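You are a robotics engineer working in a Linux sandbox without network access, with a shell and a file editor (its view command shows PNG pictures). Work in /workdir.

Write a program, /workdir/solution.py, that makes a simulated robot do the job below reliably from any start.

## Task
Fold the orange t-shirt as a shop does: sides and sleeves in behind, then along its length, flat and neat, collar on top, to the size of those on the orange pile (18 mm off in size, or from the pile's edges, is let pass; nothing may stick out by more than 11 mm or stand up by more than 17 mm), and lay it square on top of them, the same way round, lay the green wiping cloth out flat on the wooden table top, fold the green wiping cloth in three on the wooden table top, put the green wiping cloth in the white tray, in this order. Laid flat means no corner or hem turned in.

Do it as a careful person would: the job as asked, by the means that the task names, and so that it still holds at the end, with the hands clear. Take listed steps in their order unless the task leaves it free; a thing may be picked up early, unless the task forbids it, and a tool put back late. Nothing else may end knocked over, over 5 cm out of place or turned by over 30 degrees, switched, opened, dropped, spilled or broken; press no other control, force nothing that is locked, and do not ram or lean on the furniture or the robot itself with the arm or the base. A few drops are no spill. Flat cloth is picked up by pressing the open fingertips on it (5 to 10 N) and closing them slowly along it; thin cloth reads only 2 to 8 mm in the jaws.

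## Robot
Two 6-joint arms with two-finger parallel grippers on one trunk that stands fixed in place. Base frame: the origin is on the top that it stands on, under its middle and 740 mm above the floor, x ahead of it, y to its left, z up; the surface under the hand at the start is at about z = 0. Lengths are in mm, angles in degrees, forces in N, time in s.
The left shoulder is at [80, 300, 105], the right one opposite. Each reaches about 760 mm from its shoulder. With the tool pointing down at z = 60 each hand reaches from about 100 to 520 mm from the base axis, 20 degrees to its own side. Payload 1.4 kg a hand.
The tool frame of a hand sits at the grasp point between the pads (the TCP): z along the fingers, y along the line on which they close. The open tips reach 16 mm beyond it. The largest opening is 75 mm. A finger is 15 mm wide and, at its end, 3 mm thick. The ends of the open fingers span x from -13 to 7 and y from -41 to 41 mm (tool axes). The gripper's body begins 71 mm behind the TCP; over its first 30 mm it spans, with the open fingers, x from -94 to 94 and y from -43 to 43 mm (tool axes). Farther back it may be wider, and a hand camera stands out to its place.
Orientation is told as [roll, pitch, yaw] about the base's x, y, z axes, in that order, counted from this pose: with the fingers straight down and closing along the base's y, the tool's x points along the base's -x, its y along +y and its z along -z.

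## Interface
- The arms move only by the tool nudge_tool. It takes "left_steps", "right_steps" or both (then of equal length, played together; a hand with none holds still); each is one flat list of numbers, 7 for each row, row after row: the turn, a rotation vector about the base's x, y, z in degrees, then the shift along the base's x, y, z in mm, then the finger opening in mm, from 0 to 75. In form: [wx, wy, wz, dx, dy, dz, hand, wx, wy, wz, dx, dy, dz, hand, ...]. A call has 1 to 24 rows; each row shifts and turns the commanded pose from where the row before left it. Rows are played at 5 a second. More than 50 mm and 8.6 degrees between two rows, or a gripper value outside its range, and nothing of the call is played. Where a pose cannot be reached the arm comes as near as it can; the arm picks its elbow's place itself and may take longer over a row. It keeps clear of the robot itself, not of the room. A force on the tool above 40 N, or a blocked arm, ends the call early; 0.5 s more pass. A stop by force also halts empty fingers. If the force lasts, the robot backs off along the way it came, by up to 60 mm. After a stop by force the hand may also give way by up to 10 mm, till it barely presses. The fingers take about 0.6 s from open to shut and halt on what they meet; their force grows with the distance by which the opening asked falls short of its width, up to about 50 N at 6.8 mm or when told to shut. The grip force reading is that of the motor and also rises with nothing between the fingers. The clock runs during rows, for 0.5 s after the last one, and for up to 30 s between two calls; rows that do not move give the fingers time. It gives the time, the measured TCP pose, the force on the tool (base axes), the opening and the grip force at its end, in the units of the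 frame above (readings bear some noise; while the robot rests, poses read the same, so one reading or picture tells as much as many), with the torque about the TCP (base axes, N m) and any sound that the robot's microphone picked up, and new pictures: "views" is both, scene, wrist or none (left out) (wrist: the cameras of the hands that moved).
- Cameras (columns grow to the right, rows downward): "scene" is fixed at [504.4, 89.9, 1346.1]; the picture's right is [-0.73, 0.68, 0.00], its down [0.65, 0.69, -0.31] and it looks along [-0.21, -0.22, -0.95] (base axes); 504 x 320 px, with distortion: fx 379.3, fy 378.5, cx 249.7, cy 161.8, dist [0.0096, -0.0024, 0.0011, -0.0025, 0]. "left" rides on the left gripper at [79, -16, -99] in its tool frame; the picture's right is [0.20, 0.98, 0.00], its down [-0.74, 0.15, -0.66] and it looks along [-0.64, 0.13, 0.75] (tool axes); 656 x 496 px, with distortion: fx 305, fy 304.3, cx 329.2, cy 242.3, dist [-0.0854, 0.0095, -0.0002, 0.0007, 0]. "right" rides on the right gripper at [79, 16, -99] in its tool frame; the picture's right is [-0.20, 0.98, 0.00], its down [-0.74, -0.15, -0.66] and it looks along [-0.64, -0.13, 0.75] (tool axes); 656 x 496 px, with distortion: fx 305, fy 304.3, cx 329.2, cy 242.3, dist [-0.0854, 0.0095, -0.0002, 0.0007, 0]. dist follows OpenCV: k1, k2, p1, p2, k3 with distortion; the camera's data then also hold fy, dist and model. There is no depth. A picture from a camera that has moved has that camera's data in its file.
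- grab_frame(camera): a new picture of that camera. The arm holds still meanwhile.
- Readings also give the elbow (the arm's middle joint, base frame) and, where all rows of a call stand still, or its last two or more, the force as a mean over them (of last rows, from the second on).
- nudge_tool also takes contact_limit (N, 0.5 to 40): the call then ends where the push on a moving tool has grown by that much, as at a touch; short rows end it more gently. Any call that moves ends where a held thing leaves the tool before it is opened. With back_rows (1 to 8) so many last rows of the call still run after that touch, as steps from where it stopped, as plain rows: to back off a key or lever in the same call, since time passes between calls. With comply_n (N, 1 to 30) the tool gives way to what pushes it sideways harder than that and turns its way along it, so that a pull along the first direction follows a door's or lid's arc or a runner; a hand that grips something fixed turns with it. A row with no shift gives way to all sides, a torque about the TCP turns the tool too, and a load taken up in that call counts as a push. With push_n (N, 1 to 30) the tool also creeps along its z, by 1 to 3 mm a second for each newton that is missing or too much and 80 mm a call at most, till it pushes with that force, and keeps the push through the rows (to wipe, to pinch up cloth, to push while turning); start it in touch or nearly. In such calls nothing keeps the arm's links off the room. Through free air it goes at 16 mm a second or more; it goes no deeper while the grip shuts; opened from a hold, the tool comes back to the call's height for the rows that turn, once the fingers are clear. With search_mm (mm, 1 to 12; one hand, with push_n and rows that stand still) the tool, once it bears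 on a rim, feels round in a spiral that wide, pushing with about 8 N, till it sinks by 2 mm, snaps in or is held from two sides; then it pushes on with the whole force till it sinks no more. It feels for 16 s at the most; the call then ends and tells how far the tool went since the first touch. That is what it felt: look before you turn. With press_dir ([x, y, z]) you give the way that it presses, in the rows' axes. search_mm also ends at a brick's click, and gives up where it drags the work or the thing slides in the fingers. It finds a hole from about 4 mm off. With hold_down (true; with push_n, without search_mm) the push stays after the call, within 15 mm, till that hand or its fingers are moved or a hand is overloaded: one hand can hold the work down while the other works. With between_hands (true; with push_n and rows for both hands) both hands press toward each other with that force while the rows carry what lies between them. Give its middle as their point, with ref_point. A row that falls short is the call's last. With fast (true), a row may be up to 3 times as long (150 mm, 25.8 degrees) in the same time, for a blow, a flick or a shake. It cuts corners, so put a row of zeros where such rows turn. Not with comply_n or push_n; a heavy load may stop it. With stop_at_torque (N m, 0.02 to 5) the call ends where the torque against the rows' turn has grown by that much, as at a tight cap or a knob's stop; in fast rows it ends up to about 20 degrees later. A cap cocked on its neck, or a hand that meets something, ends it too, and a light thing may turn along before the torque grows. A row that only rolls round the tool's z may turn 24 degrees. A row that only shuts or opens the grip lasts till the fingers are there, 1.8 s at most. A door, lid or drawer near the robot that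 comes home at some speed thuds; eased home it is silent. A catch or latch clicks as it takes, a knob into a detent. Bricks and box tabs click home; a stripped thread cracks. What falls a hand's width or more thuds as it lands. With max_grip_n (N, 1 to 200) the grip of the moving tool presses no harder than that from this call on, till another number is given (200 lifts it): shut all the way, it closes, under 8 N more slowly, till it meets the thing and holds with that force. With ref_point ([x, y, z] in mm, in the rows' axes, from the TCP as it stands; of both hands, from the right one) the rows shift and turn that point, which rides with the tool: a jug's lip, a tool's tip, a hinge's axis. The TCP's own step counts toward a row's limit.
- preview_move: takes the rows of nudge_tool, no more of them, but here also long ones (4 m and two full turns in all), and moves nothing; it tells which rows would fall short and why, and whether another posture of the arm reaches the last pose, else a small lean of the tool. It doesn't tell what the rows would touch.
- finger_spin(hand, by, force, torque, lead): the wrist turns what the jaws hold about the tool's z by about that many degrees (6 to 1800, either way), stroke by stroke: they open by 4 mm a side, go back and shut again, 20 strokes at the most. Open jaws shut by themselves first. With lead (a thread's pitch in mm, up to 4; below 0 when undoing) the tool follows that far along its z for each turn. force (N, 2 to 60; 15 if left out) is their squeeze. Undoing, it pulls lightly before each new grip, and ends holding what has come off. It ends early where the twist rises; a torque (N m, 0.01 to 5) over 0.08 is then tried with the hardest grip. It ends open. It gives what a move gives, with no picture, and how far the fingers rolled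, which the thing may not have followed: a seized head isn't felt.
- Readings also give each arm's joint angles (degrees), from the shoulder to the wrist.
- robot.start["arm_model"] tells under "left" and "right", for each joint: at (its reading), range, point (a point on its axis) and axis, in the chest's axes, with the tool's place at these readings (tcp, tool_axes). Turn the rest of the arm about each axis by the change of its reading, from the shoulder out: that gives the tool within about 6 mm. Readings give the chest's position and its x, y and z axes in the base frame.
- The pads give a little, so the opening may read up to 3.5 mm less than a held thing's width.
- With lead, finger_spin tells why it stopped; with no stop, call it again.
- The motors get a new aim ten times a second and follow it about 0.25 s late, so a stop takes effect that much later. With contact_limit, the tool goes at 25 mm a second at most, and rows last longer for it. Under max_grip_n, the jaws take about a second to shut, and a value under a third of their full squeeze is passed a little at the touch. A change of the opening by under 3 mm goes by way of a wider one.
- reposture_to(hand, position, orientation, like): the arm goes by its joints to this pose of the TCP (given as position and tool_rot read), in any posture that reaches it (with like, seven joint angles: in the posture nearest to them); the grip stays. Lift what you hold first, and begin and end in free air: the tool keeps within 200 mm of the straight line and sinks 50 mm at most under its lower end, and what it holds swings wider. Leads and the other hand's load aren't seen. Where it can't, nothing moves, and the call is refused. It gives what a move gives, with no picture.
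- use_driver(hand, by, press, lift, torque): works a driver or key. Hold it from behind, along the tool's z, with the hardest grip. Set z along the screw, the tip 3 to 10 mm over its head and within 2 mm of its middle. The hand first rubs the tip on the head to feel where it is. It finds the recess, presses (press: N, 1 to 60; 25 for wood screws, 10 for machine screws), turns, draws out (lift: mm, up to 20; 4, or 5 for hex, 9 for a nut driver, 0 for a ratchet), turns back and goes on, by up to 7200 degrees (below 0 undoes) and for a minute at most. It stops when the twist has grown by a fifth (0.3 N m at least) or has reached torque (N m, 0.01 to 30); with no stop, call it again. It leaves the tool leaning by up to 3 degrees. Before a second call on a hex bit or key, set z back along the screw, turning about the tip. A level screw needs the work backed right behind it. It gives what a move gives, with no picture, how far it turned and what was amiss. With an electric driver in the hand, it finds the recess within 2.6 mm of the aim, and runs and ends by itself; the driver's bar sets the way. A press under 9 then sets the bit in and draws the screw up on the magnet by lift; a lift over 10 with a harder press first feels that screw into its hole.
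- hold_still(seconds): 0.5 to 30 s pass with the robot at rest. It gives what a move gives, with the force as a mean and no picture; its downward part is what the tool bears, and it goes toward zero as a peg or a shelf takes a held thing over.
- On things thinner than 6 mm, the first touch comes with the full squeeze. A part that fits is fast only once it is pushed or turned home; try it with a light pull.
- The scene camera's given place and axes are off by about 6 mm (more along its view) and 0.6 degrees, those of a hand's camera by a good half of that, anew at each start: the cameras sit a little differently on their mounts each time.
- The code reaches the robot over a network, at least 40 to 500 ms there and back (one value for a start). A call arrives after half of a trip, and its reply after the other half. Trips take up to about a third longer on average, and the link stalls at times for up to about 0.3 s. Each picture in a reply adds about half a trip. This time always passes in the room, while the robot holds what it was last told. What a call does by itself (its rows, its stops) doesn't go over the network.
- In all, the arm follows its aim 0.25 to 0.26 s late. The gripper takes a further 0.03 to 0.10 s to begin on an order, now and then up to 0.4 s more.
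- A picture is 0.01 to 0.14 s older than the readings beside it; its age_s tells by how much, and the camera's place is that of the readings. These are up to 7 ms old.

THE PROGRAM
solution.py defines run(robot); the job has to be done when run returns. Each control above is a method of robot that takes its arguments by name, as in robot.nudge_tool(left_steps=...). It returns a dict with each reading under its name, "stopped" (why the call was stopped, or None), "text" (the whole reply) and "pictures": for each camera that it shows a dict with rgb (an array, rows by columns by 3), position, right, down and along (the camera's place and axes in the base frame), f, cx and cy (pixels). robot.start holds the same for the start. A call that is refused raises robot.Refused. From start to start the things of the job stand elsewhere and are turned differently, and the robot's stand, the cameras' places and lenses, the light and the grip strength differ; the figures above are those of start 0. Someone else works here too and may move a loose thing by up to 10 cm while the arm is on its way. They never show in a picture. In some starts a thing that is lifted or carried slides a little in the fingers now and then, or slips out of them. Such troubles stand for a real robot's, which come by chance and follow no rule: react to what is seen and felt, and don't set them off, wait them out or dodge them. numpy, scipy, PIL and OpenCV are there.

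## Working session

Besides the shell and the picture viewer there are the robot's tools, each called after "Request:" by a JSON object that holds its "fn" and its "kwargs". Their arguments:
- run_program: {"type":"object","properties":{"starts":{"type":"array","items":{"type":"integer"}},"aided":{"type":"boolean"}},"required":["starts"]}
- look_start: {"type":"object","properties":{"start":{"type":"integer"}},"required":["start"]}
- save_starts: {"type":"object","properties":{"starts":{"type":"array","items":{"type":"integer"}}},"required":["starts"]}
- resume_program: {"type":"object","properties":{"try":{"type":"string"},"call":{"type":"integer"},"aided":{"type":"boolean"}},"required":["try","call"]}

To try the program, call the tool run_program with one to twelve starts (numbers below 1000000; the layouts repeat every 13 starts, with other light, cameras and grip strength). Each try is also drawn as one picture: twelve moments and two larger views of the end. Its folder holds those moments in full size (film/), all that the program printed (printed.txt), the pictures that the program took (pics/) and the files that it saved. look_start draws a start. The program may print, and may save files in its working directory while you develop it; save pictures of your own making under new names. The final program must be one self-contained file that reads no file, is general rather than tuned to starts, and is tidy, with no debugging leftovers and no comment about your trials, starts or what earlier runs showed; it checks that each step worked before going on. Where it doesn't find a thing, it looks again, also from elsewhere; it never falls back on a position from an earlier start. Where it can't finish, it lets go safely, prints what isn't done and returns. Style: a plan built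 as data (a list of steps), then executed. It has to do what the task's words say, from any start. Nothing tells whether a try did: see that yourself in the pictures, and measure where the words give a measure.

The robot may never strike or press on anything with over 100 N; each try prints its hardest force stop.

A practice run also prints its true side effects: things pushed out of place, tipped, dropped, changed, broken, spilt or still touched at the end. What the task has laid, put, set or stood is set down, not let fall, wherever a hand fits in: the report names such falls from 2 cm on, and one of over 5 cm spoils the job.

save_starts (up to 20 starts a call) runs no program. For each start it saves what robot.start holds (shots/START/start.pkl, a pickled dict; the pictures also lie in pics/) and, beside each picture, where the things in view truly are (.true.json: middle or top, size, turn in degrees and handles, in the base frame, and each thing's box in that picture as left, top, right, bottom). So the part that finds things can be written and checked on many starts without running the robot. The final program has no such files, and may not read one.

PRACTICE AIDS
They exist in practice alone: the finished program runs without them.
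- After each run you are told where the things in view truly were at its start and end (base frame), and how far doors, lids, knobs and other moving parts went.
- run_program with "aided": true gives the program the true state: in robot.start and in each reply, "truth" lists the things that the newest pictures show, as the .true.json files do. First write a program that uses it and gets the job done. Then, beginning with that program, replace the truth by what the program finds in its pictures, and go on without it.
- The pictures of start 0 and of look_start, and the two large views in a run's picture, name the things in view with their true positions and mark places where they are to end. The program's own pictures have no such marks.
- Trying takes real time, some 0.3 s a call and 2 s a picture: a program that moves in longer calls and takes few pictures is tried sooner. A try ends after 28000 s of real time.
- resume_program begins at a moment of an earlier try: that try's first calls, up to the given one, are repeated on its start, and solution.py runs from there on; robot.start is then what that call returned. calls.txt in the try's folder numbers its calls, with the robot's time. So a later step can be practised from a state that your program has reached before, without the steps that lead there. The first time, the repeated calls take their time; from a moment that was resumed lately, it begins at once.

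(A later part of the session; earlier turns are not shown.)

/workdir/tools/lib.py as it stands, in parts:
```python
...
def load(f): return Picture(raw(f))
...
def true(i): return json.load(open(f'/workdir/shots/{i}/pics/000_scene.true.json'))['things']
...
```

```bash
cd /workdir; cat src/g_green.py; ls old old/src_014 runs | head -80
```

```text
# --------------------------------------------------------- the green cloth

CLOTH_LONG, CLOTH_SHORT = 378.0, 247.0
CLOTH_AREA = CLOTH_LONG * CLOTH_SHORT
MAT = Frame((385.0, -258.0), 18.0)
TRAY_OUTLINE = ((90, 155), (-90, 155))
G = dict(inset=18.0, bite=24.0, outside=24.0, force=7.0, thickness=4.0, drop=20.0, back=0.0, tilt=0.0, opening=40.0, slide=0.0,
         spin=0.5, roll=45.0, fold_drop=18.0)


class Tip:
    """A convex point of an outline; `square` says from 0 to 1 how much it looks like one of the cloth's own corners."""

    def __init__(self, xy, normal, angle=90.0, square=1.0):
        self.xy, self.normal, self.angle, self.square = xy, normal, angle, square


def tips_of(patch):
    ring = ndimage.gaussian_filter1d(patch.outline, 1.2, axis=0, mode="wrap")
    run = np.r_[0, np.cumsum(np.linalg.norm(np.diff(ring, axis=0), axis=1))]

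    def at(offset):
        return np.column_stack([np.interp(run + offset, run, ring[:, k], period=run[-1] + 2) for k in (0, 1)])

    def angle(a, b):
        return np.degrees(np.arccos(np.clip((a * b).sum(1) / np.linalg.norm(a, axis=1) / np.linalg.norm(b, axis=1), -1, 1)))

    near, wide = angle(at(22) - ring, at(-22) - ring), angle(at(50) - at(10), at(-50) - at(-10))
    sharp = np.where(patch.distance((at(22) + at(-22)) / 2) < 0, near, 180)
    middle = (at(40) + at(-40)) / 2
    tips = []
    for k in np.nonzero((sharp < 145) & (sharp == ndimage.minimum_filter1d(sharp, 25, mode="wrap")))[0]:
        square = math.exp(-(max(wide[k] - 92, 0) / 20) ** 2 - (max(85 - wide[k], 0) / 50) ** 2 - (max(near[k] - 106, 0) / 10) ** 2)
        tips.append(Tip(ring[k], heading_of(ring[k] - middle[k]), near[k], square))
    return tips


def green_in(rig, picture):
    report(rig, picture, "green wiping cloth", 4)  #dev
    found = picture.patches("green", 3.0, 4000)
    check(found, "the green cloth is not in sight")
    log("green", found[0].centre, found[0].area, [(t.xy.round().tolist(), round(t.angle), round(t.square, 2)) for t in tips_of(found[0])])  #dev
    return found[0]


def find_green(rig, job):
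    """Looks at the green cloth with the right arm swung away from it."""
    def aside():
        return job.green_at is None or job.green_at[1] < -470

    for _ in range(2):
        was_aside = aside()
        rig.park({**PARKED, "right": 35.0} if was_aside else PARKED)
        cloth = green_in(rig, rig.look("scene"))
        job.green_at = cloth.centre
        if aside() == was_aside:
            break
    return cloth


def tip_grips(rig, side, tip, rough=False):
    """The pinches on a tip that the arm can make, as (cost, grip, the arm's skeleton), cheapest first."""
    arm, found = rig.arms[side], []
    inset, bite, outside = (20, 28, 24) if rough else (G["inset"], G["bite"], G["outside"])
    start = tip.xy - inset * along(tip.normal)
    radial = arm.outward(start)
    if side == "left" and np.linalg.norm(start - rig.arms["right"].base[:2]) < 150:
        return found
    for heading in radial + np.arange(-112.5, 113, 7.5):
        skew = wrap(heading + 90 - tip.normal, 180)
        grip = Grip(start, tip.normal + skew, bite, wrap(heading), at_tip(tip.xy, tip.normal, inset), outside, G["thickness"] + 2 * rough)
        jaws = rig.offsets.to_arm(side, grip.jaws)
        if abs(skew) > 50 or np.linalg.norm(jaws - arm.base[:2]) < 140 + 50 * max(math.cos(math.radians(heading - radial)), 0):
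            continue
        tool, room = pinching_tool(rig, side, grip, [0])
        if room > 5:
            cost = abs(skew) + 0.9 * math.degrees(math.acos(min(-tool[2, 2], 1))) + 0.1 * abs(heading - radial)
            found.append((cost, grip, rig.skeleton(side, Pose(at_height(jaws, 20), tool))))
    return sorted(found, key=lambda choice: choice[0])


def pair_grips(choices):
    """The cheapest of both hands' choices that keep the arms apart; None if there are none."""
    for left, right in sorted(((a, b) for a in choices["left"] for b in choices["right"]), key=lambda pair: pair[0][0] + pair[1][0]):
        if spatial.distance.cdist(left[2], right[2]).min() > 118:
            return {"left": left[1], "right": right[1]}
    return None


def edge_worth(cloth, left, right):
    """How much the line between two tips looks like one free edge of the cloth, which the hands can take from there."""
    line = Frame(right.xy, heading_of(left.xy - right.xy))
    span, across = np.linalg.norm(left.xy - right.xy), line.local(cloth.outline)[:, 1]
    slant = wrap(line.heading - 90 - MAT.heading)
    edge = min((CLOTH_SHORT, CLOTH_LONG), key=lambda size: abs(span + 15 - size))
    if not (-110 < slant < 85 and -75 < span - edge < 22):
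        return -math.inf
    overhang, hollow = min(across.max(), -across.min()), cloth.distance(np.linspace(left.xy, right.xy, 9)[3:]).max()
    return (left.square + right.square + math.exp(-((span - edge + 8) / 35) ** 2) + 1.2 * (edge == CLOTH_SHORT)
            - overhang / 50 - hollow / 50 - abs(slant) / 400)


def best_pair(rig, cloth, held=None):
    """Grips on the two tips that most likely end one free edge; None if no pair is promising. The left hand may hold one."""
    tips = tips_of(cloth)
    lefts = [Tip(held.jaws + 15 * along(held.normal), held.normal, square=0.5)] if held else tips
    pairs = sorted(((edge_worth(cloth, a, b), a, b) for a in lefts for b in tips if a is not b), key=lambda pair: -pair[0])
    for worth, left, right in pairs[:4]:
        if worth > 1.0:
            grips = pair_grips({"left": [(0, held, rig.skeleton("left", rig.aim["left"]))] if held else tip_grips(rig, "left", left, left.square < 0.3),
                                "right": tip_grips(rig, "right", right, right.square < 0.3)})
            log("pair", left.xy, right.xy, round(worth, 2), bool(grips))  #dev
            if grips:
                return grips
    return None


def lay_by_two(rig, grips, way):
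    """Lifts the cloth between both hands, draws it taut, and lays it out along the mat toward its far end (way +1) or near end."""
    starts = {side: rig.aim[side].tip[:2] for side in SIDES}
    across, centre = starts["left"] - starts["right"], (starts["left"] + starts["right"]) / 2
    slant, width = wrap(heading_of(across) - 90 - MAT.heading), np.linalg.norm(across)
    spins = {}
    for side, sign in HANDED.items():
        grip, arm = grips[side], rig.arms[side]
        radial = arm.outward(MAT.place(150 * way, 140 * sign))
        grip.heading = arm.outward(starts[side]) + wrap(grip.heading - arm.outward(starts[side]))
        wish = grip.heading - slant + wrap(MAT.heading + sign * (60 + 15 * sign if way > 0 else 90) - grip.normal + slant)
        spins[side] = np.clip(wish, radial - 85, radial + 85) - grip.heading

    def poses(centre, z, width, share=1.0, tilt=0.0):
        frame, goals = Frame(centre, MAT.heading + slant * (1 - share)), {}
        for side, sign in HANDED.items():
            tool = held_tool(side, frame.heading, grips[side].heading + spins[side] * share - frame.heading, 10 * share * (tilt == 0))
            tool = turn(at_height(along(frame.heading + 45 * sign - 90), 0), tilt) @ tool
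            goals[side] = rig.tilted(side, frame.place(0, sign * width / 2), z, tool, 0)
        return goals

    def follow(rows, speed):
        carry(rig, {side: [row[side] for row in rows] for side in SIDES}, speed=speed)

    def course(width):
        """How far the cloth hangs down from hands that far apart, and where they begin and end to lay it."""
        depth = float(np.interp(width, (245, 285), (CLOTH_LONG - 15, CLOTH_SHORT - 15)))
        ends, left = ((-178, depth - 138), 114) if way > 0 else ((depth - 50, -90), 235)
        return depth, *(rig.offsets.to_arm("right", MAT.place(u, left - width / 2)) for u in ends)

    depth, first, last = course(width)
    follow([poses(centre + (first - centre) * ease(t), 25 + depth * min(1, 1.4 * t) ** 0.8, width, ease(t))
            for t in np.linspace(0, 1, 9)[1:]], 300)
    for _ in range(10):
        width += 14
        follow([poses(course(width)[1], depth + 25, width)], 150)
        reached = np.linalg.norm(rig.read("left").tip - rig.read("right").tip)
        log("taut", round(width), round(reached))  #dev
        if width - reached > 20 or reached > 420:
            break
    width = reached + 6
    depth, first, last = course(width)
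    SEE and snap(rig, "hang"); [wrist(rig, s, "hang") for s in SIDES if SEE]  #dev
    floor = (G["drop"] if way > 0 else 14) + rig.contact("left", last)
    turning = max(floor, 42) if G["back"] and way > 0 else floor
    rows = [poses(first + (last - first) * t, turning + (depth + 12 - turning) * (1 - t), width, tilt=G["tilt"] * t * (way > 0)) for t in np.linspace(0, 1, 11)]
    if G["back"] and way > 0:
        rows.append(poses(last - G["back"] * MAT.axes[0], floor, width - 0.5 * G["back"], tilt=G["tilt"]))
    follow(rows, 240)
    for side, grip in grips.items():
        grip.heading, grip.normal = grip.heading + spins[side], grip.normal + spins[side]
        grip.edge = rig.read(side).tip[:2] + rig.offsets.at(side, last)[0] + grip.bite * along(grip.normal)


def release(rig):
    [wrist(rig, s, "laid") for s in SIDES]  #dev
    let_go(rig, {side: MAT.heading + 45 * sign for side, sign in HANDED.items()}, G["opening"], G["slide"])
    [wrist(rig, s, "freed") for s in SIDES]  #dev


def trail(rig, cloth, grip):
    """The right hand hangs the cloth from a grip and trails it over the table. Gives the cloth's tail end."""
    pinch(rig, cloth, {"right": grip}, G["force"], sure=False)
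    length = math.hypot(CLOTH_LONG, CLOTH_SHORT)
    first, last = np.array([310.0, 20.0]), np.array([330.0, -490.0])
    rig.move({"right": [rig.pose("right", grip.pose.tip[:2], 120, grip.heading, 0)]}, speed=300)
    stop = rig.travel({"right": rig.pose("right", (grip.pose.tip[:2] + [420, -220]) / 2, length - 60, None, 0)})
    stop = stop or rig.travel({"right": rig.pose("right", first, length - 20, None, 0)})
    check(stop is None, stop)
    carry(rig, {"right": [rig.pose("right", first + (last - first) * t, 16 + (length - 36) * (1 - t) ** 1.1, None, 0)
                          for t in np.linspace(0, 1, 9)[1:]]}, speed=300)
    grip.heading = rig.arms["right"].outward(last)
    grip.normal = grip.heading - 90
    kite = green_in(rig, rig.look("scene"))
    head = rig.read("right").tip[:2] + rig.offsets.at("right", last)[0]
    end = kite.outline[np.argmax(np.linalg.norm(kite.outline - head, axis=1))]
    behind = kite.points[np.linalg.norm(kite.points - end, axis=1) < 55].mean(axis=0)
    log("tail", end, round(np.linalg.norm(end - head)))  #dev
    return kite, head, Tip(end, heading_of(end - behind))


def open_up(rig, cloth):
    """Gets hold of two opposite corners, each the tail end of the trailed cloth, and lays it out hanging from that diagonal."""
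    choices = [(tip, *options[0]) for tip in tips_of(cloth) if tip.xy[1] > -700
               for options in [tip_grips(rig, "right", tip, True)] if options]
    check(choices, "no tip of the green cloth is within reach")
    grip = min(choices, key=lambda c: c[0].angle - 0.25 * np.linalg.norm(c[0].xy - cloth.centre) + 0.1 * c[1])[2]
    for enough in (378, 350, 0):
        cloth, head, tail = trail(rig, cloth, grip)
        if np.linalg.norm(tail.xy - head) > enough:
            break
        let_go(rig, {"right": -90})
        options = tip_grips(rig, "right", tail, True)
        check(options, "the green cloth's tail is out of reach")
        grip = options[0][1]
    options = tip_grips(rig, "left", tail, True)
    check(options, "the green cloth's tail is out of reach")
    other = options[0][1]
    pinch(rig, cloth, {"left": other}, G["force"], sure=False)
    lay_by_two(rig, {"left": other, "right": grip}, -1)
    let_go(rig, {"right": -90}, 40, 10)
    rig.park({"right": PARKED["right"]})
    cloth = green_in(rig, rig.look("scene"))
    grips = best_pair(rig, cloth, other)
    check(grips, "the green cloth shows no corner next to the one in the hand")
    pinch(rig, cloth, {"right": grips["right"]}, G["force"], sure=False)
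    lay_by_two(rig, grips, 1)
    release(rig)


def spread(rig, cloth, grips):
    """Hangs the cloth from the two corners of one edge and draws it out flat."""
    pinch(rig, cloth, grips, G["force"], sure=False)
    lay_by_two(rig, grips, 1)
    release(rig)


def draw_out(rig, frame, u, v, stretch=80.0):
    """Unrolls the corner (u, v) from under the cloth by drawing the opposite corner away from it."""
    way = -unit(frame.place(u, v) - frame.origin)
    start = frame.place(-u, -v) - 40 * way
    slide(rig, {"right": [start, start + stretch * way]})


def rub_out(rig, frame, u, v, inside=95.0, stretch=60.0):
    way = -np.sign([u, v]) @ frame.axes / math.sqrt(2)
    start = frame.place(u, v) + inside * way
    slide(rig, {"right": [start, start + stretch * way, start]})


def draw_near(rig, job, near):
    """Both hands press on the near end of the cloth and draw it along the mat till that end lies at u = near."""
    frame, length, width = box_frame(find_green(rig, job), MAT.heading)
    u, v = MAT.local(frame.place(-length / 2, 0))
    log("draw near", round(u), round(v), round(frame.heading), round(length), round(width))  #dev
    if u > near + 20:
        most = 0.35 * (u - near)
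        goal = Frame(MAT.place(near, v - np.clip(v, -most, most)), frame.heading + np.clip(MAT.heading - frame.heading, -5, 5))
        slide(rig, {side: [frame.place(42 - length / 2, sign * (width / 2 - 38)), goal.place(42, sign * (width / 2 - 38))]
                    for side, sign in HANDED.items()})


def lies_flat(cloth):
    frame, length, width = box_frame(cloth, MAT.heading)
    corners = np.array([frame.place(u * length / 2, v * width / 2) for u in (-1, 1) for v in (-1, 1)])
    log("flat?", frame.origin, round(frame.heading), round(length), round(width), round(cloth.area / CLOTH_AREA, 3), cloth.distance(corners))  #dev
    return length > width + 60 and cloth.area > 0.95 * length * width and cloth.area > 0.93 * CLOTH_AREA and cloth.distance(corners).max() < 11


def lay_flat(rig, job, rounds=6):
    for _ in range(rounds):
        cloth = find_green(rig, job)
        if cloth.area > 0.8 * CLOTH_AREA and lies_flat(cloth):
            return
        pair = best_pair(rig, cloth) if cloth.area > 0.42 * CLOTH_AREA else None
        try:
            spread(rig, cloth, pair) if pair else open_up(rig, cloth)
            job.green_at = MAT.origin
        except Setback as trouble:
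            log("SETBACK", trouble)  #dev
            put_down(rig)
    raise Setback("the green cloth does not lie flat")


def corner_grips(rig, cloth, frame, length, width, way):
    """Grips on the two near corners (way -1) or far corners (way +1) of an oblong."""
    choices = {}
    for side, sign in HANDED.items():
        normal = frame.heading + 90 - 90 * way + 45 * way * sign
        corner = cloth.outline[np.argmin(np.linalg.norm(cloth.outline - frame.place(way * length / 2, sign * width / 2), axis=1))]
        choices[side] = tip_grips(rig, side, Tip(corner, normal))
    grips = pair_grips(choices)
    check(grips, "the corners of the green cloth are out of reach")
    return grips


def fold_third(rig, job, way, parts):
    """Folds the near end (way -1) or far end (way +1) over, as one of so many parts."""
    cloth = find_green(rig, job)
    frame, length, width = box_frame(cloth, MAT.heading)
    log("cloth", frame.origin, round(frame.heading), round(length), round(width))  #dev
    outward = frame.heading + 90 - 90 * way
    grips = corner_grips(rig, cloth, frame, length, width, way)
    pinch(rig, cloth, grips, G["force"])
    line = frame.place(way * (length / 2 - length / parts + 2), 0)
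    near = MAT.local(frame.place(-length / 2, 0))[0]
    shift = (way < 0) * np.clip(-185 - near, -140, 0) * frame.axes[0]
    hinge = at_height(along(outward - 90), 0)

    def pose(side, t):
        grip = grips[side]
        flap = (grip.jaws - line) @ along(outward)
        radial = rig.arms[side].outward(line)
        heading = radial + wrap(grip.heading - radial)
        spin = np.clip(heading - 2 * G["spin"] * wrap(grip.normal - outward), radial - 105, radial + 105) - heading
        tool = turn(hinge, (G["roll"] if way < 0 else 15) * min(1, 1.5 * ease(t))) @ held_tool(side, frame.heading, heading - frame.heading + spin * ease(t), 10 * t)
        xy = grip.pose.tip[:2] + shift - (2 * flap - 6) * ease(t) * along(outward)
        return rig.tilted(side, xy, rig.contact(side, xy) + 8 + (G["fold_drop"] - 8) * t + 0.7 * flap * math.sin(math.pi * t), tool, 0)

    carry(rig, {side: [pose(side, t) for t in np.linspace(0, 1, 12)] for side in SIDES}, speed=150)
    settle(rig, {side: pose(side, 1) for side in SIDES})
    [wrist(rig, s, "folded") for s in SIDES]  #dev
    let_go(rig, dict.fromkeys(SIDES, outward + 180), 24, 45)
    [wrist(rig, s, "ffreed") for s in SIDES]  #dev


def find_tray(rig, picture):
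    tray, xy = Block("white", TRAY_OUTLINE, 0.0, 25.0), TABLE.points()
    white = picture.mapped(picture.score["white"] > 0, 20)
    reach = np.linalg.norm(xy - rig.arms["left"].base[:2], axis=2)
    share = tray.search(white & (xy[..., 0] > 90) & (xy[..., 1] < 440) & (reach < 600), picture.mapped(picture.wood, 20) & ~white, np.arange(-44, 45, 4))
    check(share > 0.35, "the tray is not in sight")
    align(tray, [Sighting(picture, "white")])
    return tray


def into_tray(rig, job):
    cloth = find_green(rig, job)
    frame, length, width = box_frame(cloth, MAT.heading)
    log("cloth", frame.origin, round(frame.heading), round(length), round(width))  #dev
    tray = find_tray(rig, rig.look("scene"))
    berth = Berth(tray, 4.0, 25, 1, 25, (0.0, -6.0))
    grips = end_grips(cloth, frame, length, -1, 140, 28, outside=10, thickness=5)
    berth.survey(rig, 35, 70)
    pinch(rig, cloth, grips, G["force"])
    hand_over(rig, grips, frame, length, berth, 6, 6, 14)
    let_go(rig, dict.fromkeys(SIDES, berth.block.frame.heading), 26, 14)
old:
r16
src_012
src_013
src_014

old/src_014:
a_kin.py
b_cam.py
c_rig.py
d_see.py
dev.py
e10.py
e2.py
e3.py
e4.py
e5.py
e6.py
e7.py
e8.py
e9.py
e_hand.py
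f_shirt.py
g_green.py
x1.py
x2.py

runs:
003_start1
004_start1
004_start3
006_start16
006_start22
006_start29
006_start3
006_start35
006_start9
007_start1
007_start10
007_start11
007_start2
007_start4
007_start5
007_start6
007_start7
008_start0
008_start1
008_start10
008_start11
008_start12
008_start2
008_start3
008_start4
008_start5
008_start6
008_start7
008_start8
009_start1
009_start10
009_start11
009_start2
009_start4
009_start5
009_start6
009_start7
010_start10
011_start5
012_start1
012_start10
012_start11
012_start2
012_start4
012_start5
012_start6
012_start9
013_start0
013_start1
013_start10
013_start11
013_start2
```

```bash
cd /workdir; grep -n "class Grip" -A 110 old/src_014/e_hand.py | head -190; echo ------; sed -n 1,140p old/src_014/g_green.py; ls runs | tail -80 | tr '\n' ' '
```

```text
54:class Grip:
55-    """A pinch: the inner finger rests `bite` inside an edge point, and the outer one comes to it from `outside` that point."""
56-
57-    def __init__(self, edge, normal, bite, heading, locate=None, lean=None, outside=8.0):
58-        self.edge, self.normal, self.bite, self.heading = np.array(edge), normal, bite, heading
59-        self.locate, self.lean = locate or on_edge(edge, normal), lean
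60-        self.span = (bite + outside) / abs(along(heading + 90) @ along(normal))
61-        self.pose = self.shift = None
62-
63-    @property
64-    def jaws(self):
65-        """Where the jaws meet, on the map."""
66-        return self.edge - self.bite * along(self.normal)
67-
68-
69-def side_of(patch, frame, u, sign):
70-    """How far the patch reaches from the frame's axis at u, on the side `sign`."""
71-    local = frame.local(patch.outline)
72-    return (local[np.abs(local[:, 0] - u) < 8, 1] * sign).max(initial=0)
73-
74-
75-def side_grips(patch, frame, way, bite, back, skews=(0, 0)):
76-    """A grip for each hand on the two side edges, `back` short of the far end (way +1) or of the near end (way -1)."""
77-    u, grips = way * ((frame.local(patch.outline)[:, 0] * way).max() - back), {}
78-    for (side, sign), skew in zip(HANDED.items(), skews):
79-        normal = frame.heading + 90 * sign
80-        edge = frame.place(u, sign * side_of(patch, frame, u - 16 * way, sign))
81-        grips[side] = Grip(edge, normal, bite, frame.heading + skew, by_corner(edge, normal, frame.heading + 90 - 90 * way, back))
82-    return grips
83-
84-
85-def sight(rig, side, colour):
86-    tip = rig.read(side).tip
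87-    return Sighting(rig.look(side), colour, tip, *rig.offsets.at(side, tip), 0.6 * rig.contact(side, tip))
88-
89-
90-def learn(rig, side, sighting):
91-    log("reg", side, sighting.pivot, "pred", rig.offsets.at(side, sighting.pivot)[0], sighting.error, round(sighting.fit, 2))  #dev
92-    if sighting.fit > 0.6:
93-        rig.offsets.add(side, sighting.pivot[:2] + sighting.shift, sighting.shift)
94-
95-
96-def carry(rig, paths, **options):
97-    """Moves hands that hold cloth."""
98-    stop = rig.move(paths, **options)
99-    show(rig, "carry", paths)  #dev
100-    check(stop is None, stop)
101-
102-
103-def settle(rig, goals, speed=80.0):
104-    """Corrects the hands once for what their readings lag behind the goals."""
105-    lag = {side: np.clip(rig.read(side).tip - goal.tip, -15, 15) * [1, 1, 0] for side, goal in goals.items()}
106-    if max(np.linalg.norm(v) for v in lag.values()) > 3:
107-        carry(rig, {side: [rig.aim[side].shifted(-lag[side])] for side in goals}, speed=speed)
108-
109-
110-def pinching_tool(arm, grip):
111-    """The tool's axes for a grip: within reach, and with the outer finger no higher than the inner one."""
112-    if grip.lean is not None:
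113-        return tool_axes(grip.heading, grip.lean)
114-    low, high = (at_height(grip.jaws - grip.shift, z) for z in (5, HOVER + 15))
115-    tool = arm.eased(high, arm.eased(low, tool_axes(grip.heading)))
116-    if tool[2, 1] * np.sign(tool[:2, 1] @ along(grip.normal)) < 0.03:
117-        return tool
118-    return tool_axes(grip.heading, max(arm.easy_lean(tip, grip.heading, most=44) for tip in (low, high)))
119-
120-
121-def pinch(rig, patch, grips, force=5.0, sure=True):
122-    """Takes hold of a cloth with one hand or both, and leaves in each grip the pose that holds it."""
123-    for side, grip in grips.items():
124-        grip.shift = rig.offsets.at(side, grip.jaws)[0]
125-    tools = {side: pinching_tool(rig.arms[side], grip) for side, grip in grips.items()}
126-
127-    def pose(side, shut, height=0.0):
128-        grip, tool = grips[side], tools[side]
129-        outer = tool[:, 1] * np.sign(tool[:2, 1] @ along(grip.normal))
130-        opening = 0 if shut else grip.span
131-        xy = grip.jaws - grip.shift + opening * unit(outer[:2])
132-        return Pose(at_height(xy, rig.contact(side, xy) + height) - outer * opening / 2, tool, opening)
133-
134-    stop = rig.travel({side: pose(side, False, HOVER) for side in grips})
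135-    show(rig, "above", grips)  #dev
136-    check(stop is None, stop)
137-    for side, grip in grips.items():
138-        sighting = sight(rig, side, patch.colour)
139-        align(patch, [sighting])
140-        learn(rig, side, sighting)
141-        edge = grip.locate(sighting.cast(patch.level)[0])
142-        log("edge", side, grip.edge, edge, "head", round(grip.heading), "lean", grip.lean, "normal", round(grip.normal))  #dev
143-        check(edge is not None or sighting.fit > 0.6 or not sure, "the cloth is not where it was seen")
144-        grip.edge, grip.shift = grip.edge if edge is None else edge, sighting.shift
145-    rig.move({side: [pose(side, False, 26), pose(side, False, 14)] for side in grips})
146-    lag = {side: np.clip(rig.read(side).tip - rig.aim[side].tip, -12, 12) * [1, 1, 0] for side in grips}
147-    rig.move({side: [pose(side, False).shifted(-lag[side]), rig.pressing(side, pose(side, False).shifted(-lag[side]), 0.8 * force)]
148-              for side in grips})
149-    show(rig, "press", grips); [wrist(rig, s, "press") for s in grips]  #dev
150-    rig.move({side: [rig.pressing(side, pose(side, True).shifted(-lag[side]), force)] for side in grips}, grip_speed=35, speed=60)
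151-    show(rig, "shut", grips); [wrist(rig, s, "shut") for s in grips]  #dev
152-    for side, grip in grips.items():
153-        grip.pose = pose(side, True)
154-    rig.move({side: [grip.pose.shifted(8 * UP)] for side, grip in grips.items()})
155-    show(rig, "held", grips)  #dev
156-    if min(rig.read(side).opening for side in grips) < HELD:
157-        let_go(rig, {side: grip.normal for side, grip in grips.items()})
158-        raise Setback("the fingers shut on nothing")
159-
160-
161-def let_go(rig, ways, opening=22.0, slide=30.0):
162-    """Opens each hand and draws it away from the cloth, first level toward the heading given, then up."""
163-    def path(side):
164-        start, way = rig.aim[side], at_height(along(ways[side]), 0)
------


# --------------------------------------------------------- the green cloth

CLOTH_LONG, CLOTH_SHORT = 375.0, 245.0
CLOTH_AREA = CLOTH_LONG * CLOTH_SHORT
MAT = Frame((362.0, -205.0), 11.0)
TRAY_OUTLINE = ((90, 155), (-90, 155))
G = dict(inset=20.0, bite=28.0, outside=0.0, force=6.0, drop=10.0, prefer="diag", spin=1.0, roll=45.0, unpinch=False)


class Tip:
    """A convex point of an outline; `square` says from 0 to 1 how much it looks like one of the cloth's own corners."""

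    def __init__(self, xy, normal, angle=90.0, square=1.0):
        self.xy, self.normal, self.angle, self.square = xy, normal, angle, square


def tips_of(patch):
    ring = ndimage.gaussian_filter1d(patch.outline, 1.2, axis=0, mode="wrap")
    run = np.r_[0, np.cumsum(np.linalg.norm(np.diff(ring, axis=0), axis=1))]

    def at(offset):
        return np.column_stack([np.interp(run + offset, run, ring[:, k], period=run[-1] + 2) for k in (0, 1)])

    def angle(a, b):
        return np.degrees(np.arccos(np.clip((a * b).sum(1) / np.linalg.norm(a, axis=1) / np.linalg.norm(b, axis=1), -1, 1)))

    near, wide = angle(at(22) - ring, at(-22) - ring), angle(at(50) - at(10), at(-50) - at(-10))
    sharp = np.where(patch.distance((at(22) + at(-22)) / 2) < 0, near, 180)
    middle = (at(40) + at(-40)) / 2
    tips = []
    for k in np.nonzero((sharp < 145) & (sharp == ndimage.minimum_filter1d(sharp, 25, mode="wrap")))[0]:
        square = math.exp(-(max(wide[k] - 92, 0) / 20) ** 2 - (max(85 - wide[k], 0) / 50) ** 2 - (max(near[k] - 106, 0) / 10) ** 2)
        tips.append(Tip(ring[k], heading_of(ring[k] - middle[k]), near[k], square))
    return tips


def green_in(rig, picture):
    report(rig, picture, "green wiping cloth", 4)  #dev
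    found = picture.patches("green", 3.0, 4000)
    check(found, "the green cloth is not in sight")
    log("green", found[0].centre, found[0].area, [(t.xy.round().tolist(), round(t.angle), round(t.square, 2)) for t in tips_of(found[0])])  #dev
    return found[0]


def find_green(rig, job):
    """Looks at the green cloth with the right arm swung away from it."""
    def aside():
        return job.green_at is None or job.green_at[1] < -470

    for _ in range(2):
        was_aside = aside()
        rig.park({**PARKED, "right": 35.0} if was_aside else PARKED)
        cloth = green_in(rig, rig.look("scene"))
        job.green_at = cloth.centre
        if aside() == was_aside:
            break
    return cloth


def tip_grips(rig, side, tip, prefer=None, outside=None):
    """The pinches on a tip that the arm can make, as (cost, grip), cheapest first."""
    arm, found = rig.arms[side], []
    start = tip.xy - G["inset"] * along(tip.normal)
    radial = arm.outward(start)
    for heading in radial + np.arange(-112.5, 113, 7.5):
        skew = wrap(heading + 90 - tip.normal, 180)
        grip = Grip(start, tip.normal + skew, G["bite"], wrap(heading), at_tip(tip.xy, tip.normal, G["inset"]),
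                    outside=G["outside"] if outside is None else outside)
        jaws = rig.offsets.to_arm(side, grip.jaws)
        if abs(skew) > 50 or np.linalg.norm(jaws - arm.base[:2]) < 140 + 50 * max(math.cos(math.radians(heading - radial)), 0):
            continue
        for grip.lean in np.arange(0, 40, 3.0):
            tool = tool_axes(heading, grip.lean)
            if all(room > 5 and abs(q[5]) < 114 for q, room in (arm.solve(at_height(jaws, z), tool) for z in (5, HOVER + 5))):
                wish = skew if prefer is None else wrap(grip.normal - prefer)
                if rig.headroom(side, Pose(at_height(jaws + 12 * along(grip.normal), 0), tool)) > 8:
                    found.append((abs(wish) + 0.9 * grip.lean + 0.1 * abs(heading - radial), grip))
                break
    return sorted(found, key=lambda choice: choice[0])


def pair_grips(rig, tips, prefer, outside=None):
    """The best pinches on a tip for each hand that keep the arms apart, and their cost; (None, inf) if there are none."""
    choices = [[(cost, grip, rig.skeleton(side, Pose(at_height(grip.jaws, 20), tool_axes(grip.heading, grip.lean))))
                for cost, grip in tip_grips(rig, side, tips[side], prefer[side], outside)] for side in SIDES]
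    for left, right in sorted(((a, b) for a in choices[0] for b in choices[1]), key=lambda pair: pair[0][0] + pair[1][0]):
        if spatial.distance.cdist(left[2], right[2]).min() > 128:
            return {"left": left[1], "right": right[1]}, left[0] + right[0]
    return None, math.inf


def best_pair(rig, cloth):
    """Grips on the two tips that most likely end one free edge, and that edge's length; None if no pair is promising."""
    tips, pairs = tips_of(cloth), []
    for left, right in ((a, b) for a in tips for b in tips if a is not b):
        line = Frame(right.xy, heading_of(left.xy - right.xy))
        span, local = np.linalg.norm(left.xy - right.xy), line.local(cloth.outline)
        slant = wrap(line.heading - 90 - MAT.heading)
        edge = min((CLOTH_SHORT, CLOTH_LONG), key=lambda size: abs(span + 15 - size))
        if -110 < slant < 60 and -70 < span - edge < 18:
            overhang = min(local[:, 1].max(), -local[:, 1].min())
            hollow = cloth.distance(np.linspace(left.xy, right.xy, 9)).max()
            worth = (left.square + right.square + math.exp(-((span - edge + 8) / 30) ** 2) + 0.6 * (edge == CLOTH_SHORT)
                     - overhang / 50 - hollow / 50 - abs(slant) / 400)
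            pairs.append((worth, left, right, edge, line.heading))
    for worth, left, right, edge, heading in sorted(pairs, key=lambda pair: -pair[0])[:4]:
        prefer = {"left": heading, "right": heading + 180} if G["prefer"] == "side" else dict.fromkeys(SIDES)
        grips, cost = pair_grips(rig, {"left": left, "right": right}, prefer)
        log("pair", left.xy, right.xy, edge, round(worth, 2), cost)  #dev
        if grips and worth > 1.0:
            return grips, edge
    return None


def lay_by_two(rig, grips, way, depth, first, last, middle, width):
    """Lifts the cloth between both hands till it hangs free, then draws it out along the mat from `first` to `last`."""
    starts = {side: rig.aim[side].tip[:2] for side in SIDES}
    across, centre = starts["left"] - starts["right"], (starts["left"] + starts["right"]) / 2
    slant = wrap(heading_of(across) - 90 - MAT.heading)
    left, right = (grips[side].heading - slant - MAT.heading for side in SIDES)
    spins = {"left": np.clip(left, -100, -30) if way < 0 else np.clip(left, -10, 0),
             "right": np.clip(right, 50, 85) if grips["right"].heading > 10 else np.clip(right, -75, -60) if way < 0 else -30}

    def poses(centre, z, share, span):
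        frame = Frame(centre, MAT.heading + slant * (1 - share))
        return {side: rig.tilted(side, frame.place(0, sign * span / 2), z,
                                 held_tool(side, frame.heading, (grips[side].heading - slant - MAT.heading) * (1 - share)
                                           + spins[side] * share, 10 * share), 0)
                for side, sign in HANDED.items()}

    top, held = rig.offsets.to_arm("right", MAT.place(first, middle)), np.linalg.norm(across)
    rise = [poses(centre + (top - centre) * ease(t), 25 + (depth + 10) * min(1, 1.4 * t) ** 0.8, ease(t), held + (width - held) * t)
            for t in np.linspace(0, 1, 9)[1:]]
    carry(rig, {side: [row[side] for row in rise] for side in SIDES}, speed=300)
    snap(rig, "hang"); [wrist(rig, s, "hang") for s in SIDES]  #dev
    floor = G["drop"] + max(rig.contact(side, MAT.place(last, middle + sign * width / 2)) for side, sign in HANDED.items())
    fall = [poses(top + (last - first) * t * MAT.axes[0], floor + (depth + 12 - floor) * (1 - t) ** 1.1, 1, width)
            for t in np.linspace(0, 1, 11)[1:]]
008_start5 008_start6 008_start7 008_start8 009_start1 009_start10 009_start11 009_start2 009_start4 009_start5 009_start6 009_start7 010_start10 011_start5 012_start1 012_start10 012_start11 012_start2 012_start4 012_start5 012_start6 012_start9 013_start0 013_start1 013_start10 013_start11 013_start2 013_start3 013_start4 013_start5 013_start6 013_start7 013_start8 013_start9 014_start0 014_start1 014_start10 014_start11 014_start2 014_start3 014_start4 014_start5 014_start6 014_start7 014_start8 014_start9 015_start1 016_start0 016_start1 016_start10 016_start11 016_start2 016_start3 016_start4 016_start5 016_start6 016_start7 016_start8 016_start9 017_start10 017_start12 017_start15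 017_start19 017_start2 017_start20 017_start6 017_start7 017_start8 018_start0 018_start1 018_start10 018_start11 018_start2 018_start3 018_start4 018_start5 018_start6 018_start7 018_start8 018_start9 
```

```bash
cd /workdir; grep -h "CORNERS" runs/01[468]_start*/log.txt | head -60; grep -h "TRUTH" runs/018_start9/log.txt | head -40 | cut -c1-260
```

```text
CORNERS {(-1, -1): [1, 2], (-1, 1): [-1, 2], (1, -1): [96, -10], (1, 1): [106, 28]} top 17.0 open 0.85
CORNERS {(-1, -1): [2, 3], (-1, 1): [-2, 3], (1, -1): [99, -13], (1, 1): [109, 30]} top 17.0 open 0.85
CORNERS {(-1, -1): [2, 2], (-1, 1): [-2, 2], (1, -1): [86, -14], (1, 1): [107, 26]} top 16.0 open 0.85
CORNERS {(-1, -1): [-3, -3], (-1, 1): [3, -3], (1, -1): [0, 13], (1, 1): [23, -4]} top 16.0 open 0.98
CORNERS {(-1, -1): [-3, -4], (-1, 1): [3, -4], (1, -1): [7, 11], (1, 1): [23, -4]} top 16.0 open 0.97
CORNERS {(-1, -1): [-2, -3], (-1, 1): [2, -3], (1, -1): [-1, 10], (1, 1): [0, -5]} top 10.0 open 0.99
CORNERS {(-1, -1): [-4, -2], (-1, 1): [4, -2], (1, -1): [5, 8], (1, 1): [16, -5]} top 13.0 open 0.98
CORNERS {(-1, -1): [-5, -2], (-1, 1): [5, -2], (1, -1): [2, 9], (1, 1): [4, -5]} top 10.0 open 0.99
CORNERS {(-1, -1): [-6, 5], (-1, 1): [6, 5], (1, -1): [9, 28], (1, 1): [37, -14]} top 21.0 open 0.98
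CORNERS {(-1, -1): [-6, 5], (-1, 1): [6, 5], (1, -1): [9, 28], (1, 1): [13, -18]} top 13.0 open 0.99
CORNERS {(-1, -1): [-7, 5], (-1, 1): [7, 5], (1, -1): [16, 26], (1, 1): [13, -17]} top 13.0 open 0.98
TRUTH 2 1.9 {'centre': [391.0, -249.0, 2.0], 'top_z': 7.0, 'own_corners': [[651.0, -67.0, 2.0], [651.0, -431.0, 3.0], [264.0, -524.0, 3.0], [264.0, 26.0, 3.0]], 'lies_open': 1.0, 'neck': [167.0, -249.0, 2.0]}
TRUTH 14 20.1 {'centre': [108.0, -633.0, 19.0], 'top_z': 57.0, 'own_corners': [[140.0, -733.0, 1.0], [83.0, -700.0, 1.0], [9.0, -638.0, 3.0], [177.0, -663.0, 3.0]], 'lies_open': 0.27}
TRUTH 25 38.0 {'centre': [316.0, -294.0, 5.0], 'top_z': 48.0, 'own_corners': [[249.0, -77.0, 1.0], [290.0, -222.0, 1.0], [322.0, -485.0, 36.0], [377.0, -322.0, 1.0]], 'lies_open': 0.53}
TRUTH 41 62.7 {'centre': [314.0, -230.0, 5.0], 'top_z': 26.0, 'own_corners': [[216.0, -57.0, 13.0], [428.0, -138.0, 1.0], [297.0, -462.0, 13.0], [455.0, -270.0, 1.0]], 'lies_open': 0.56}
TRUTH 59 90.5 {'centre': [435.0, -219.0, 2.0], 'top_z': 16.0, 'own_corners': [[553.0, -49.0, 1.0], [650.0, -268.0, 1.0], [293.0, -403.0, 3.0], [219.0, -160.0, 10.0]], 'lies_open': 0.98}
TRUTH 63 99.7 {'centre': [434.0, -219.0, 2.0], 'top_z': 16.0, 'own_corners': [[553.0, -48.0, 1.0], [644.0, -270.0, 1.0], [294.0, -403.0, 3.0], [219.0, -160.0, 10.0]], 'lies_open': 0.97}
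TRUTH 64 99.7 {'centre': [434.0, -219.0, 2.0], 'top_z': 16.0, 'own_corners': [[553.0, -48.0, 1.0], [644.0, -270.0, 1.0], [294.0, -403.0, 3.0], [219.0, -160.0, 10.0]], 'lies_open': 0.97}
TRUTH 68 108.8 {'centre': [387.0, -260.0, 1.0], 'top_z': 10.0, 'own_corners': [[538.0, -92.0, 1.0], [598.0, -326.0, 1.0], [232.0, -433.0, 3.0], [174.0, -186.0, 10.0]], 'lies_open': 0.99}
TRUTH 96 143.2 {'centre': [386.0, -248.0, 2.0], 'top_z': 13.0, 'own_corners': [[541.0, -92.0, 1.0], [591.0, -331.0, 1.0], [221.0, -401.0, 7.0], [188.0, -152.0, 8.0]], 'lies_open': 0.98}
TRUTH 100 152.7 {'centre': [334.0, -298.0, 2.0], 'top_z': 10.0, 'own_corners': [[495.0, -139.0, 1.0], [541.0, -377.0, 1.0], [169.0, -458.0, 6.0], [132.0, -209.0, 7.0]], 'lies_open': 0.99}
TRUTH 111 169.2 {'centre': [324.0, -270.0, 5.0], 'top_z': 21.0, 'own_corners': [[283.0, -55.0, 1.0], [315.0, -192.0, 10.0], [336.0, -494.0, 21.0], [273.0, -273.0, 1.0]], 'lies_open': 0.6}
TRUTH 127 193.4 {'centre': [326.0, -228.0, 4.0], 'top_z': 25.0, 'own_corners': [[215.0, -58.0, 13.0], [433.0, -111.0, 1.0], [350.0, -458.0, 9.0], [464.0, -296.0, 8.0]], 'lies_open': 0.58}
TRUTH 145 222.2 {'centre': [436.0, -225.0, 2.0], 'top_z': 21.0, 'own_corners': [[550.0, -60.0, 1.0], [646.0, -274.0, 1.0], [295.0, -407.0, 1.0], [236.0, -177.0, 1.0]], 'lies_open': 0.98}
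TRUTH 146 222.2 {'centre': [436.0, -225.0, 2.0], 'top_z': 21.0, 'own_corners': [[550.0, -60.0, 1.0], [646.0, -274.0, 1.0], [295.0, -407.0, 1.0], [236.0, -177.0, 1.0]], 'lies_open': 0.98}
TRUTH 150 231.4 {'centre': [389.0, -262.0, 1.0], 'top_z': 13.0, 'own_corners': [[536.0, -95.0, 1.0], [596.0, -325.0, 1.0], [236.0, -435.0, 1.0], [193.0, -201.0, 1.0]], 'lies_open': 0.99}
TRUTH 154 240.5 {'centre': [388.0, -261.0, 2.0], 'top_z': 13.0, 'own_corners': [[536.0, -94.0, 1.0], [590.0, -326.0, 1.0], [237.0, -435.0, 1.0], [193.0, -201.0, 1.0]], 'lies_open': 0.98}
TRUTH 186 283.3 {'centre': [468.0, -230.0, 3.0], 'top_z': 24.0, 'own_corners': [[266.0, -165.0, 14.0], [346.0, -391.0, 12.0], [592.0, -328.0, 1.0], [515.0, -98.0, 3.0]], 'lies_open': 0.82}
TRUTH 206 313.4 {'centre': [472.0, -316.0, 7.0], 'top_z': 46.0, 'own_corners': [[582.0, -282.0, 8.0], [568.0, -484.0, 1.0], [382.0, -359.0, 9.0], [374.0, -151.0, 1.0]], 'lies_open': 0.62}
TRUTH 217 330.6 {'centre': [313.0, -320.0, 9.0], 'top_z': 42.0, 'own_corners': [[381.0, -340.0, 10.0], [325.0, -486.0, 22.0], [315.0, -240.0, 1.0], [303.0, -110.0, 1.0]], 'lies_open': 0.54}
TRUTH 229 348.9 {'centre': [354.0, -299.0, 11.0], 'top_z': 39.0, 'own_corners': [[333.0, -164.0, 1.0], [412.0, -147.0, 16.0], [231.0, -294.0, 1.0], [329.0, -487.0, 18.0]], 'lies_open': 0.49}
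TRUTH 245 373.7 {'centre': [283.0, -201.0, 11.0], 'top_z': 37.0, 'own_corners': [[201.0, -108.0, 12.0], [209.0, -60.0, 35.0], [444.0, -260.0, 15.0], [333.0, -388.0, 9.0]], 'lies_open': 0.41}
TRUTH 249 378.9 {'centre': [282.0, -201.0, 10.0], 'top_z': 29.0, 'own_corners': [[197.0, -109.0, 9.0], [195.0, -53.0, 16.0], [444.0, -259.0, 15.0], [333.0, -387.0, 9.0]], 'lies_open': 0.43}
TRUTH 260 394.8 {'centre': [325.0, -325.0, 12.0], 'top_z': 39.0, 'own_corners': [[245.0, -271.0, 1.0], [343.0, -162.0, 1.0], [451.0, -409.0, 15.0], [335.0, -492.0, 35.0]], 'lies_open': 0.38}
TRUTH 272 412.9 {'centre': [328.0, -340.0, 10.0], 'top_z': 57.0, 'own_corners': [[215.0, -439.0, 13.0], [359.0, -482.0, 29.0], [350.0, -170.0, 5.0], [402.0, -167.0, 12.0]], 'lies_open': 0.41}
TRUTH 284 431.5 {'centre': [326.0, -329.0, 13.0], 'top_z': 47.0, 'own_corners': [[428.0, -203.0, 31.0], [253.0, -161.0, 1.0], [255.0, -323.0, 1.0], [322.0, -481.0, 32.0]], 'lies_open': 0.48}
TRUTH 309 467.9 {'centre': [323.0, -341.0, 11.0], 'top_z': 49.0, 'own_corners': [[429.0, -193.0, 14.0], [201.0, -253.0, 1.0], [258.0, -326.0, 1.0], [316.0, -510.0, 24.0]], 'lies_open': 0.53}
```

```bash
cd /workdir; ls shots/0 shots/0/* | head -20; python3 - <<'E'
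import json,glob
f=glob.glob('shots/0/**/*scene*.true.json',recursive=True)[0]
print(json.dumps(json.load(open(f)),indent=0)[:3500].replace('\n',' '))
E
```

```text
shots/0/start.pkl

shots/0:
pics
start.pkl

shots/0/pics:
000_left.json
000_left.png
000_left.true.json
000_right.json
000_right.png
000_right.true.json
000_scene.json
000_scene.png
000_scene.true.json
{ "time_s": 0.0, "things": [ { "name": "orange t-shirt", "centre": [ 423.0, -229.0, 2.0 ], "corners": [ [ 301.0, 48.0, 3.0 ], [ 291.0, -501.0, 3.0 ], [ 679.0, -416.0, 3.0 ], [ 686.0, -51.0, 2.0 ] ], "top_z": 7.0, "own_corners": [ [ 686.0, -51.0, 2.0 ], [ 679.0, -416.0, 3.0 ], [ 291.0, -501.0, 3.0 ], [ 301.0, 48.0, 3.0 ] ], "lies_open": 1.0, "neck": [ 199.0, -225.0, 2.0 ], "box": [ 123, 123, 289, 287 ] }, { "name": "green wiping cloth", "centre": [ 230.0, -614.0, 20.0 ], "corners": [ [ 108.0, -598.0, 4.0 ], [ 243.0, -724.0, 3.0 ], [ 349.0, -575.0, 15.0 ], [ 232.0, -532.0, 22.0 ] ], "top_z": 58.0, "own_corners": [ [ 243.0, -724.0, 3.0 ], [ 199.0, -675.0, 1.0 ], [ 108.0, -598.0, 4.0 ], [ 307.0, -653.0, 1.0 ] ], "lies_open": 0.28, "box": [ 162, 71, 211, 118 ] }, { "name": "wooden table top", "top": [ 340.0, -159.0, 0.0 ], "size": [ 1192.0, 790.0 ], "yaw": 90.0 }, { "name": "wiper tray", "top": [ 265.0, 266.0, 4.0 ], "size": [ 304.0, 174.0 ], "yaw": 76.0 }, { "name": "white tray", "centre": [ 265.0, 266.0, 13.0 ], "size": [ 310.0, 180.0, 25.0 ], "yaw": 76.0, "tilt": 0, "foot_top_z": [ 0.0, 25.0 ], "box": [ 296, 219, 390, 318 ] }, { "name": "folded orange t-shirt", "centre": [ 554.0, 129.0, 31.0 ], "size": [ 215.0, 244.0, 21.0 ], "yaw": 83.0, "tilt": 0, "foot_top_z": [ 21.0, 41.0 ], "box": [ 209, 257, 294, 325 ] }, { "name": "folded orange t-shirt", "centre": [ 557.0, 143.0, 10.0 ], "size": [ 215.0, 244.0, 21.0 ], "yaw":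 80.0, "tilt": 0, "foot_top_z": [ -2.0, 22.0 ], "box": [ 214, 308, 293, 325 ] } ] }
```

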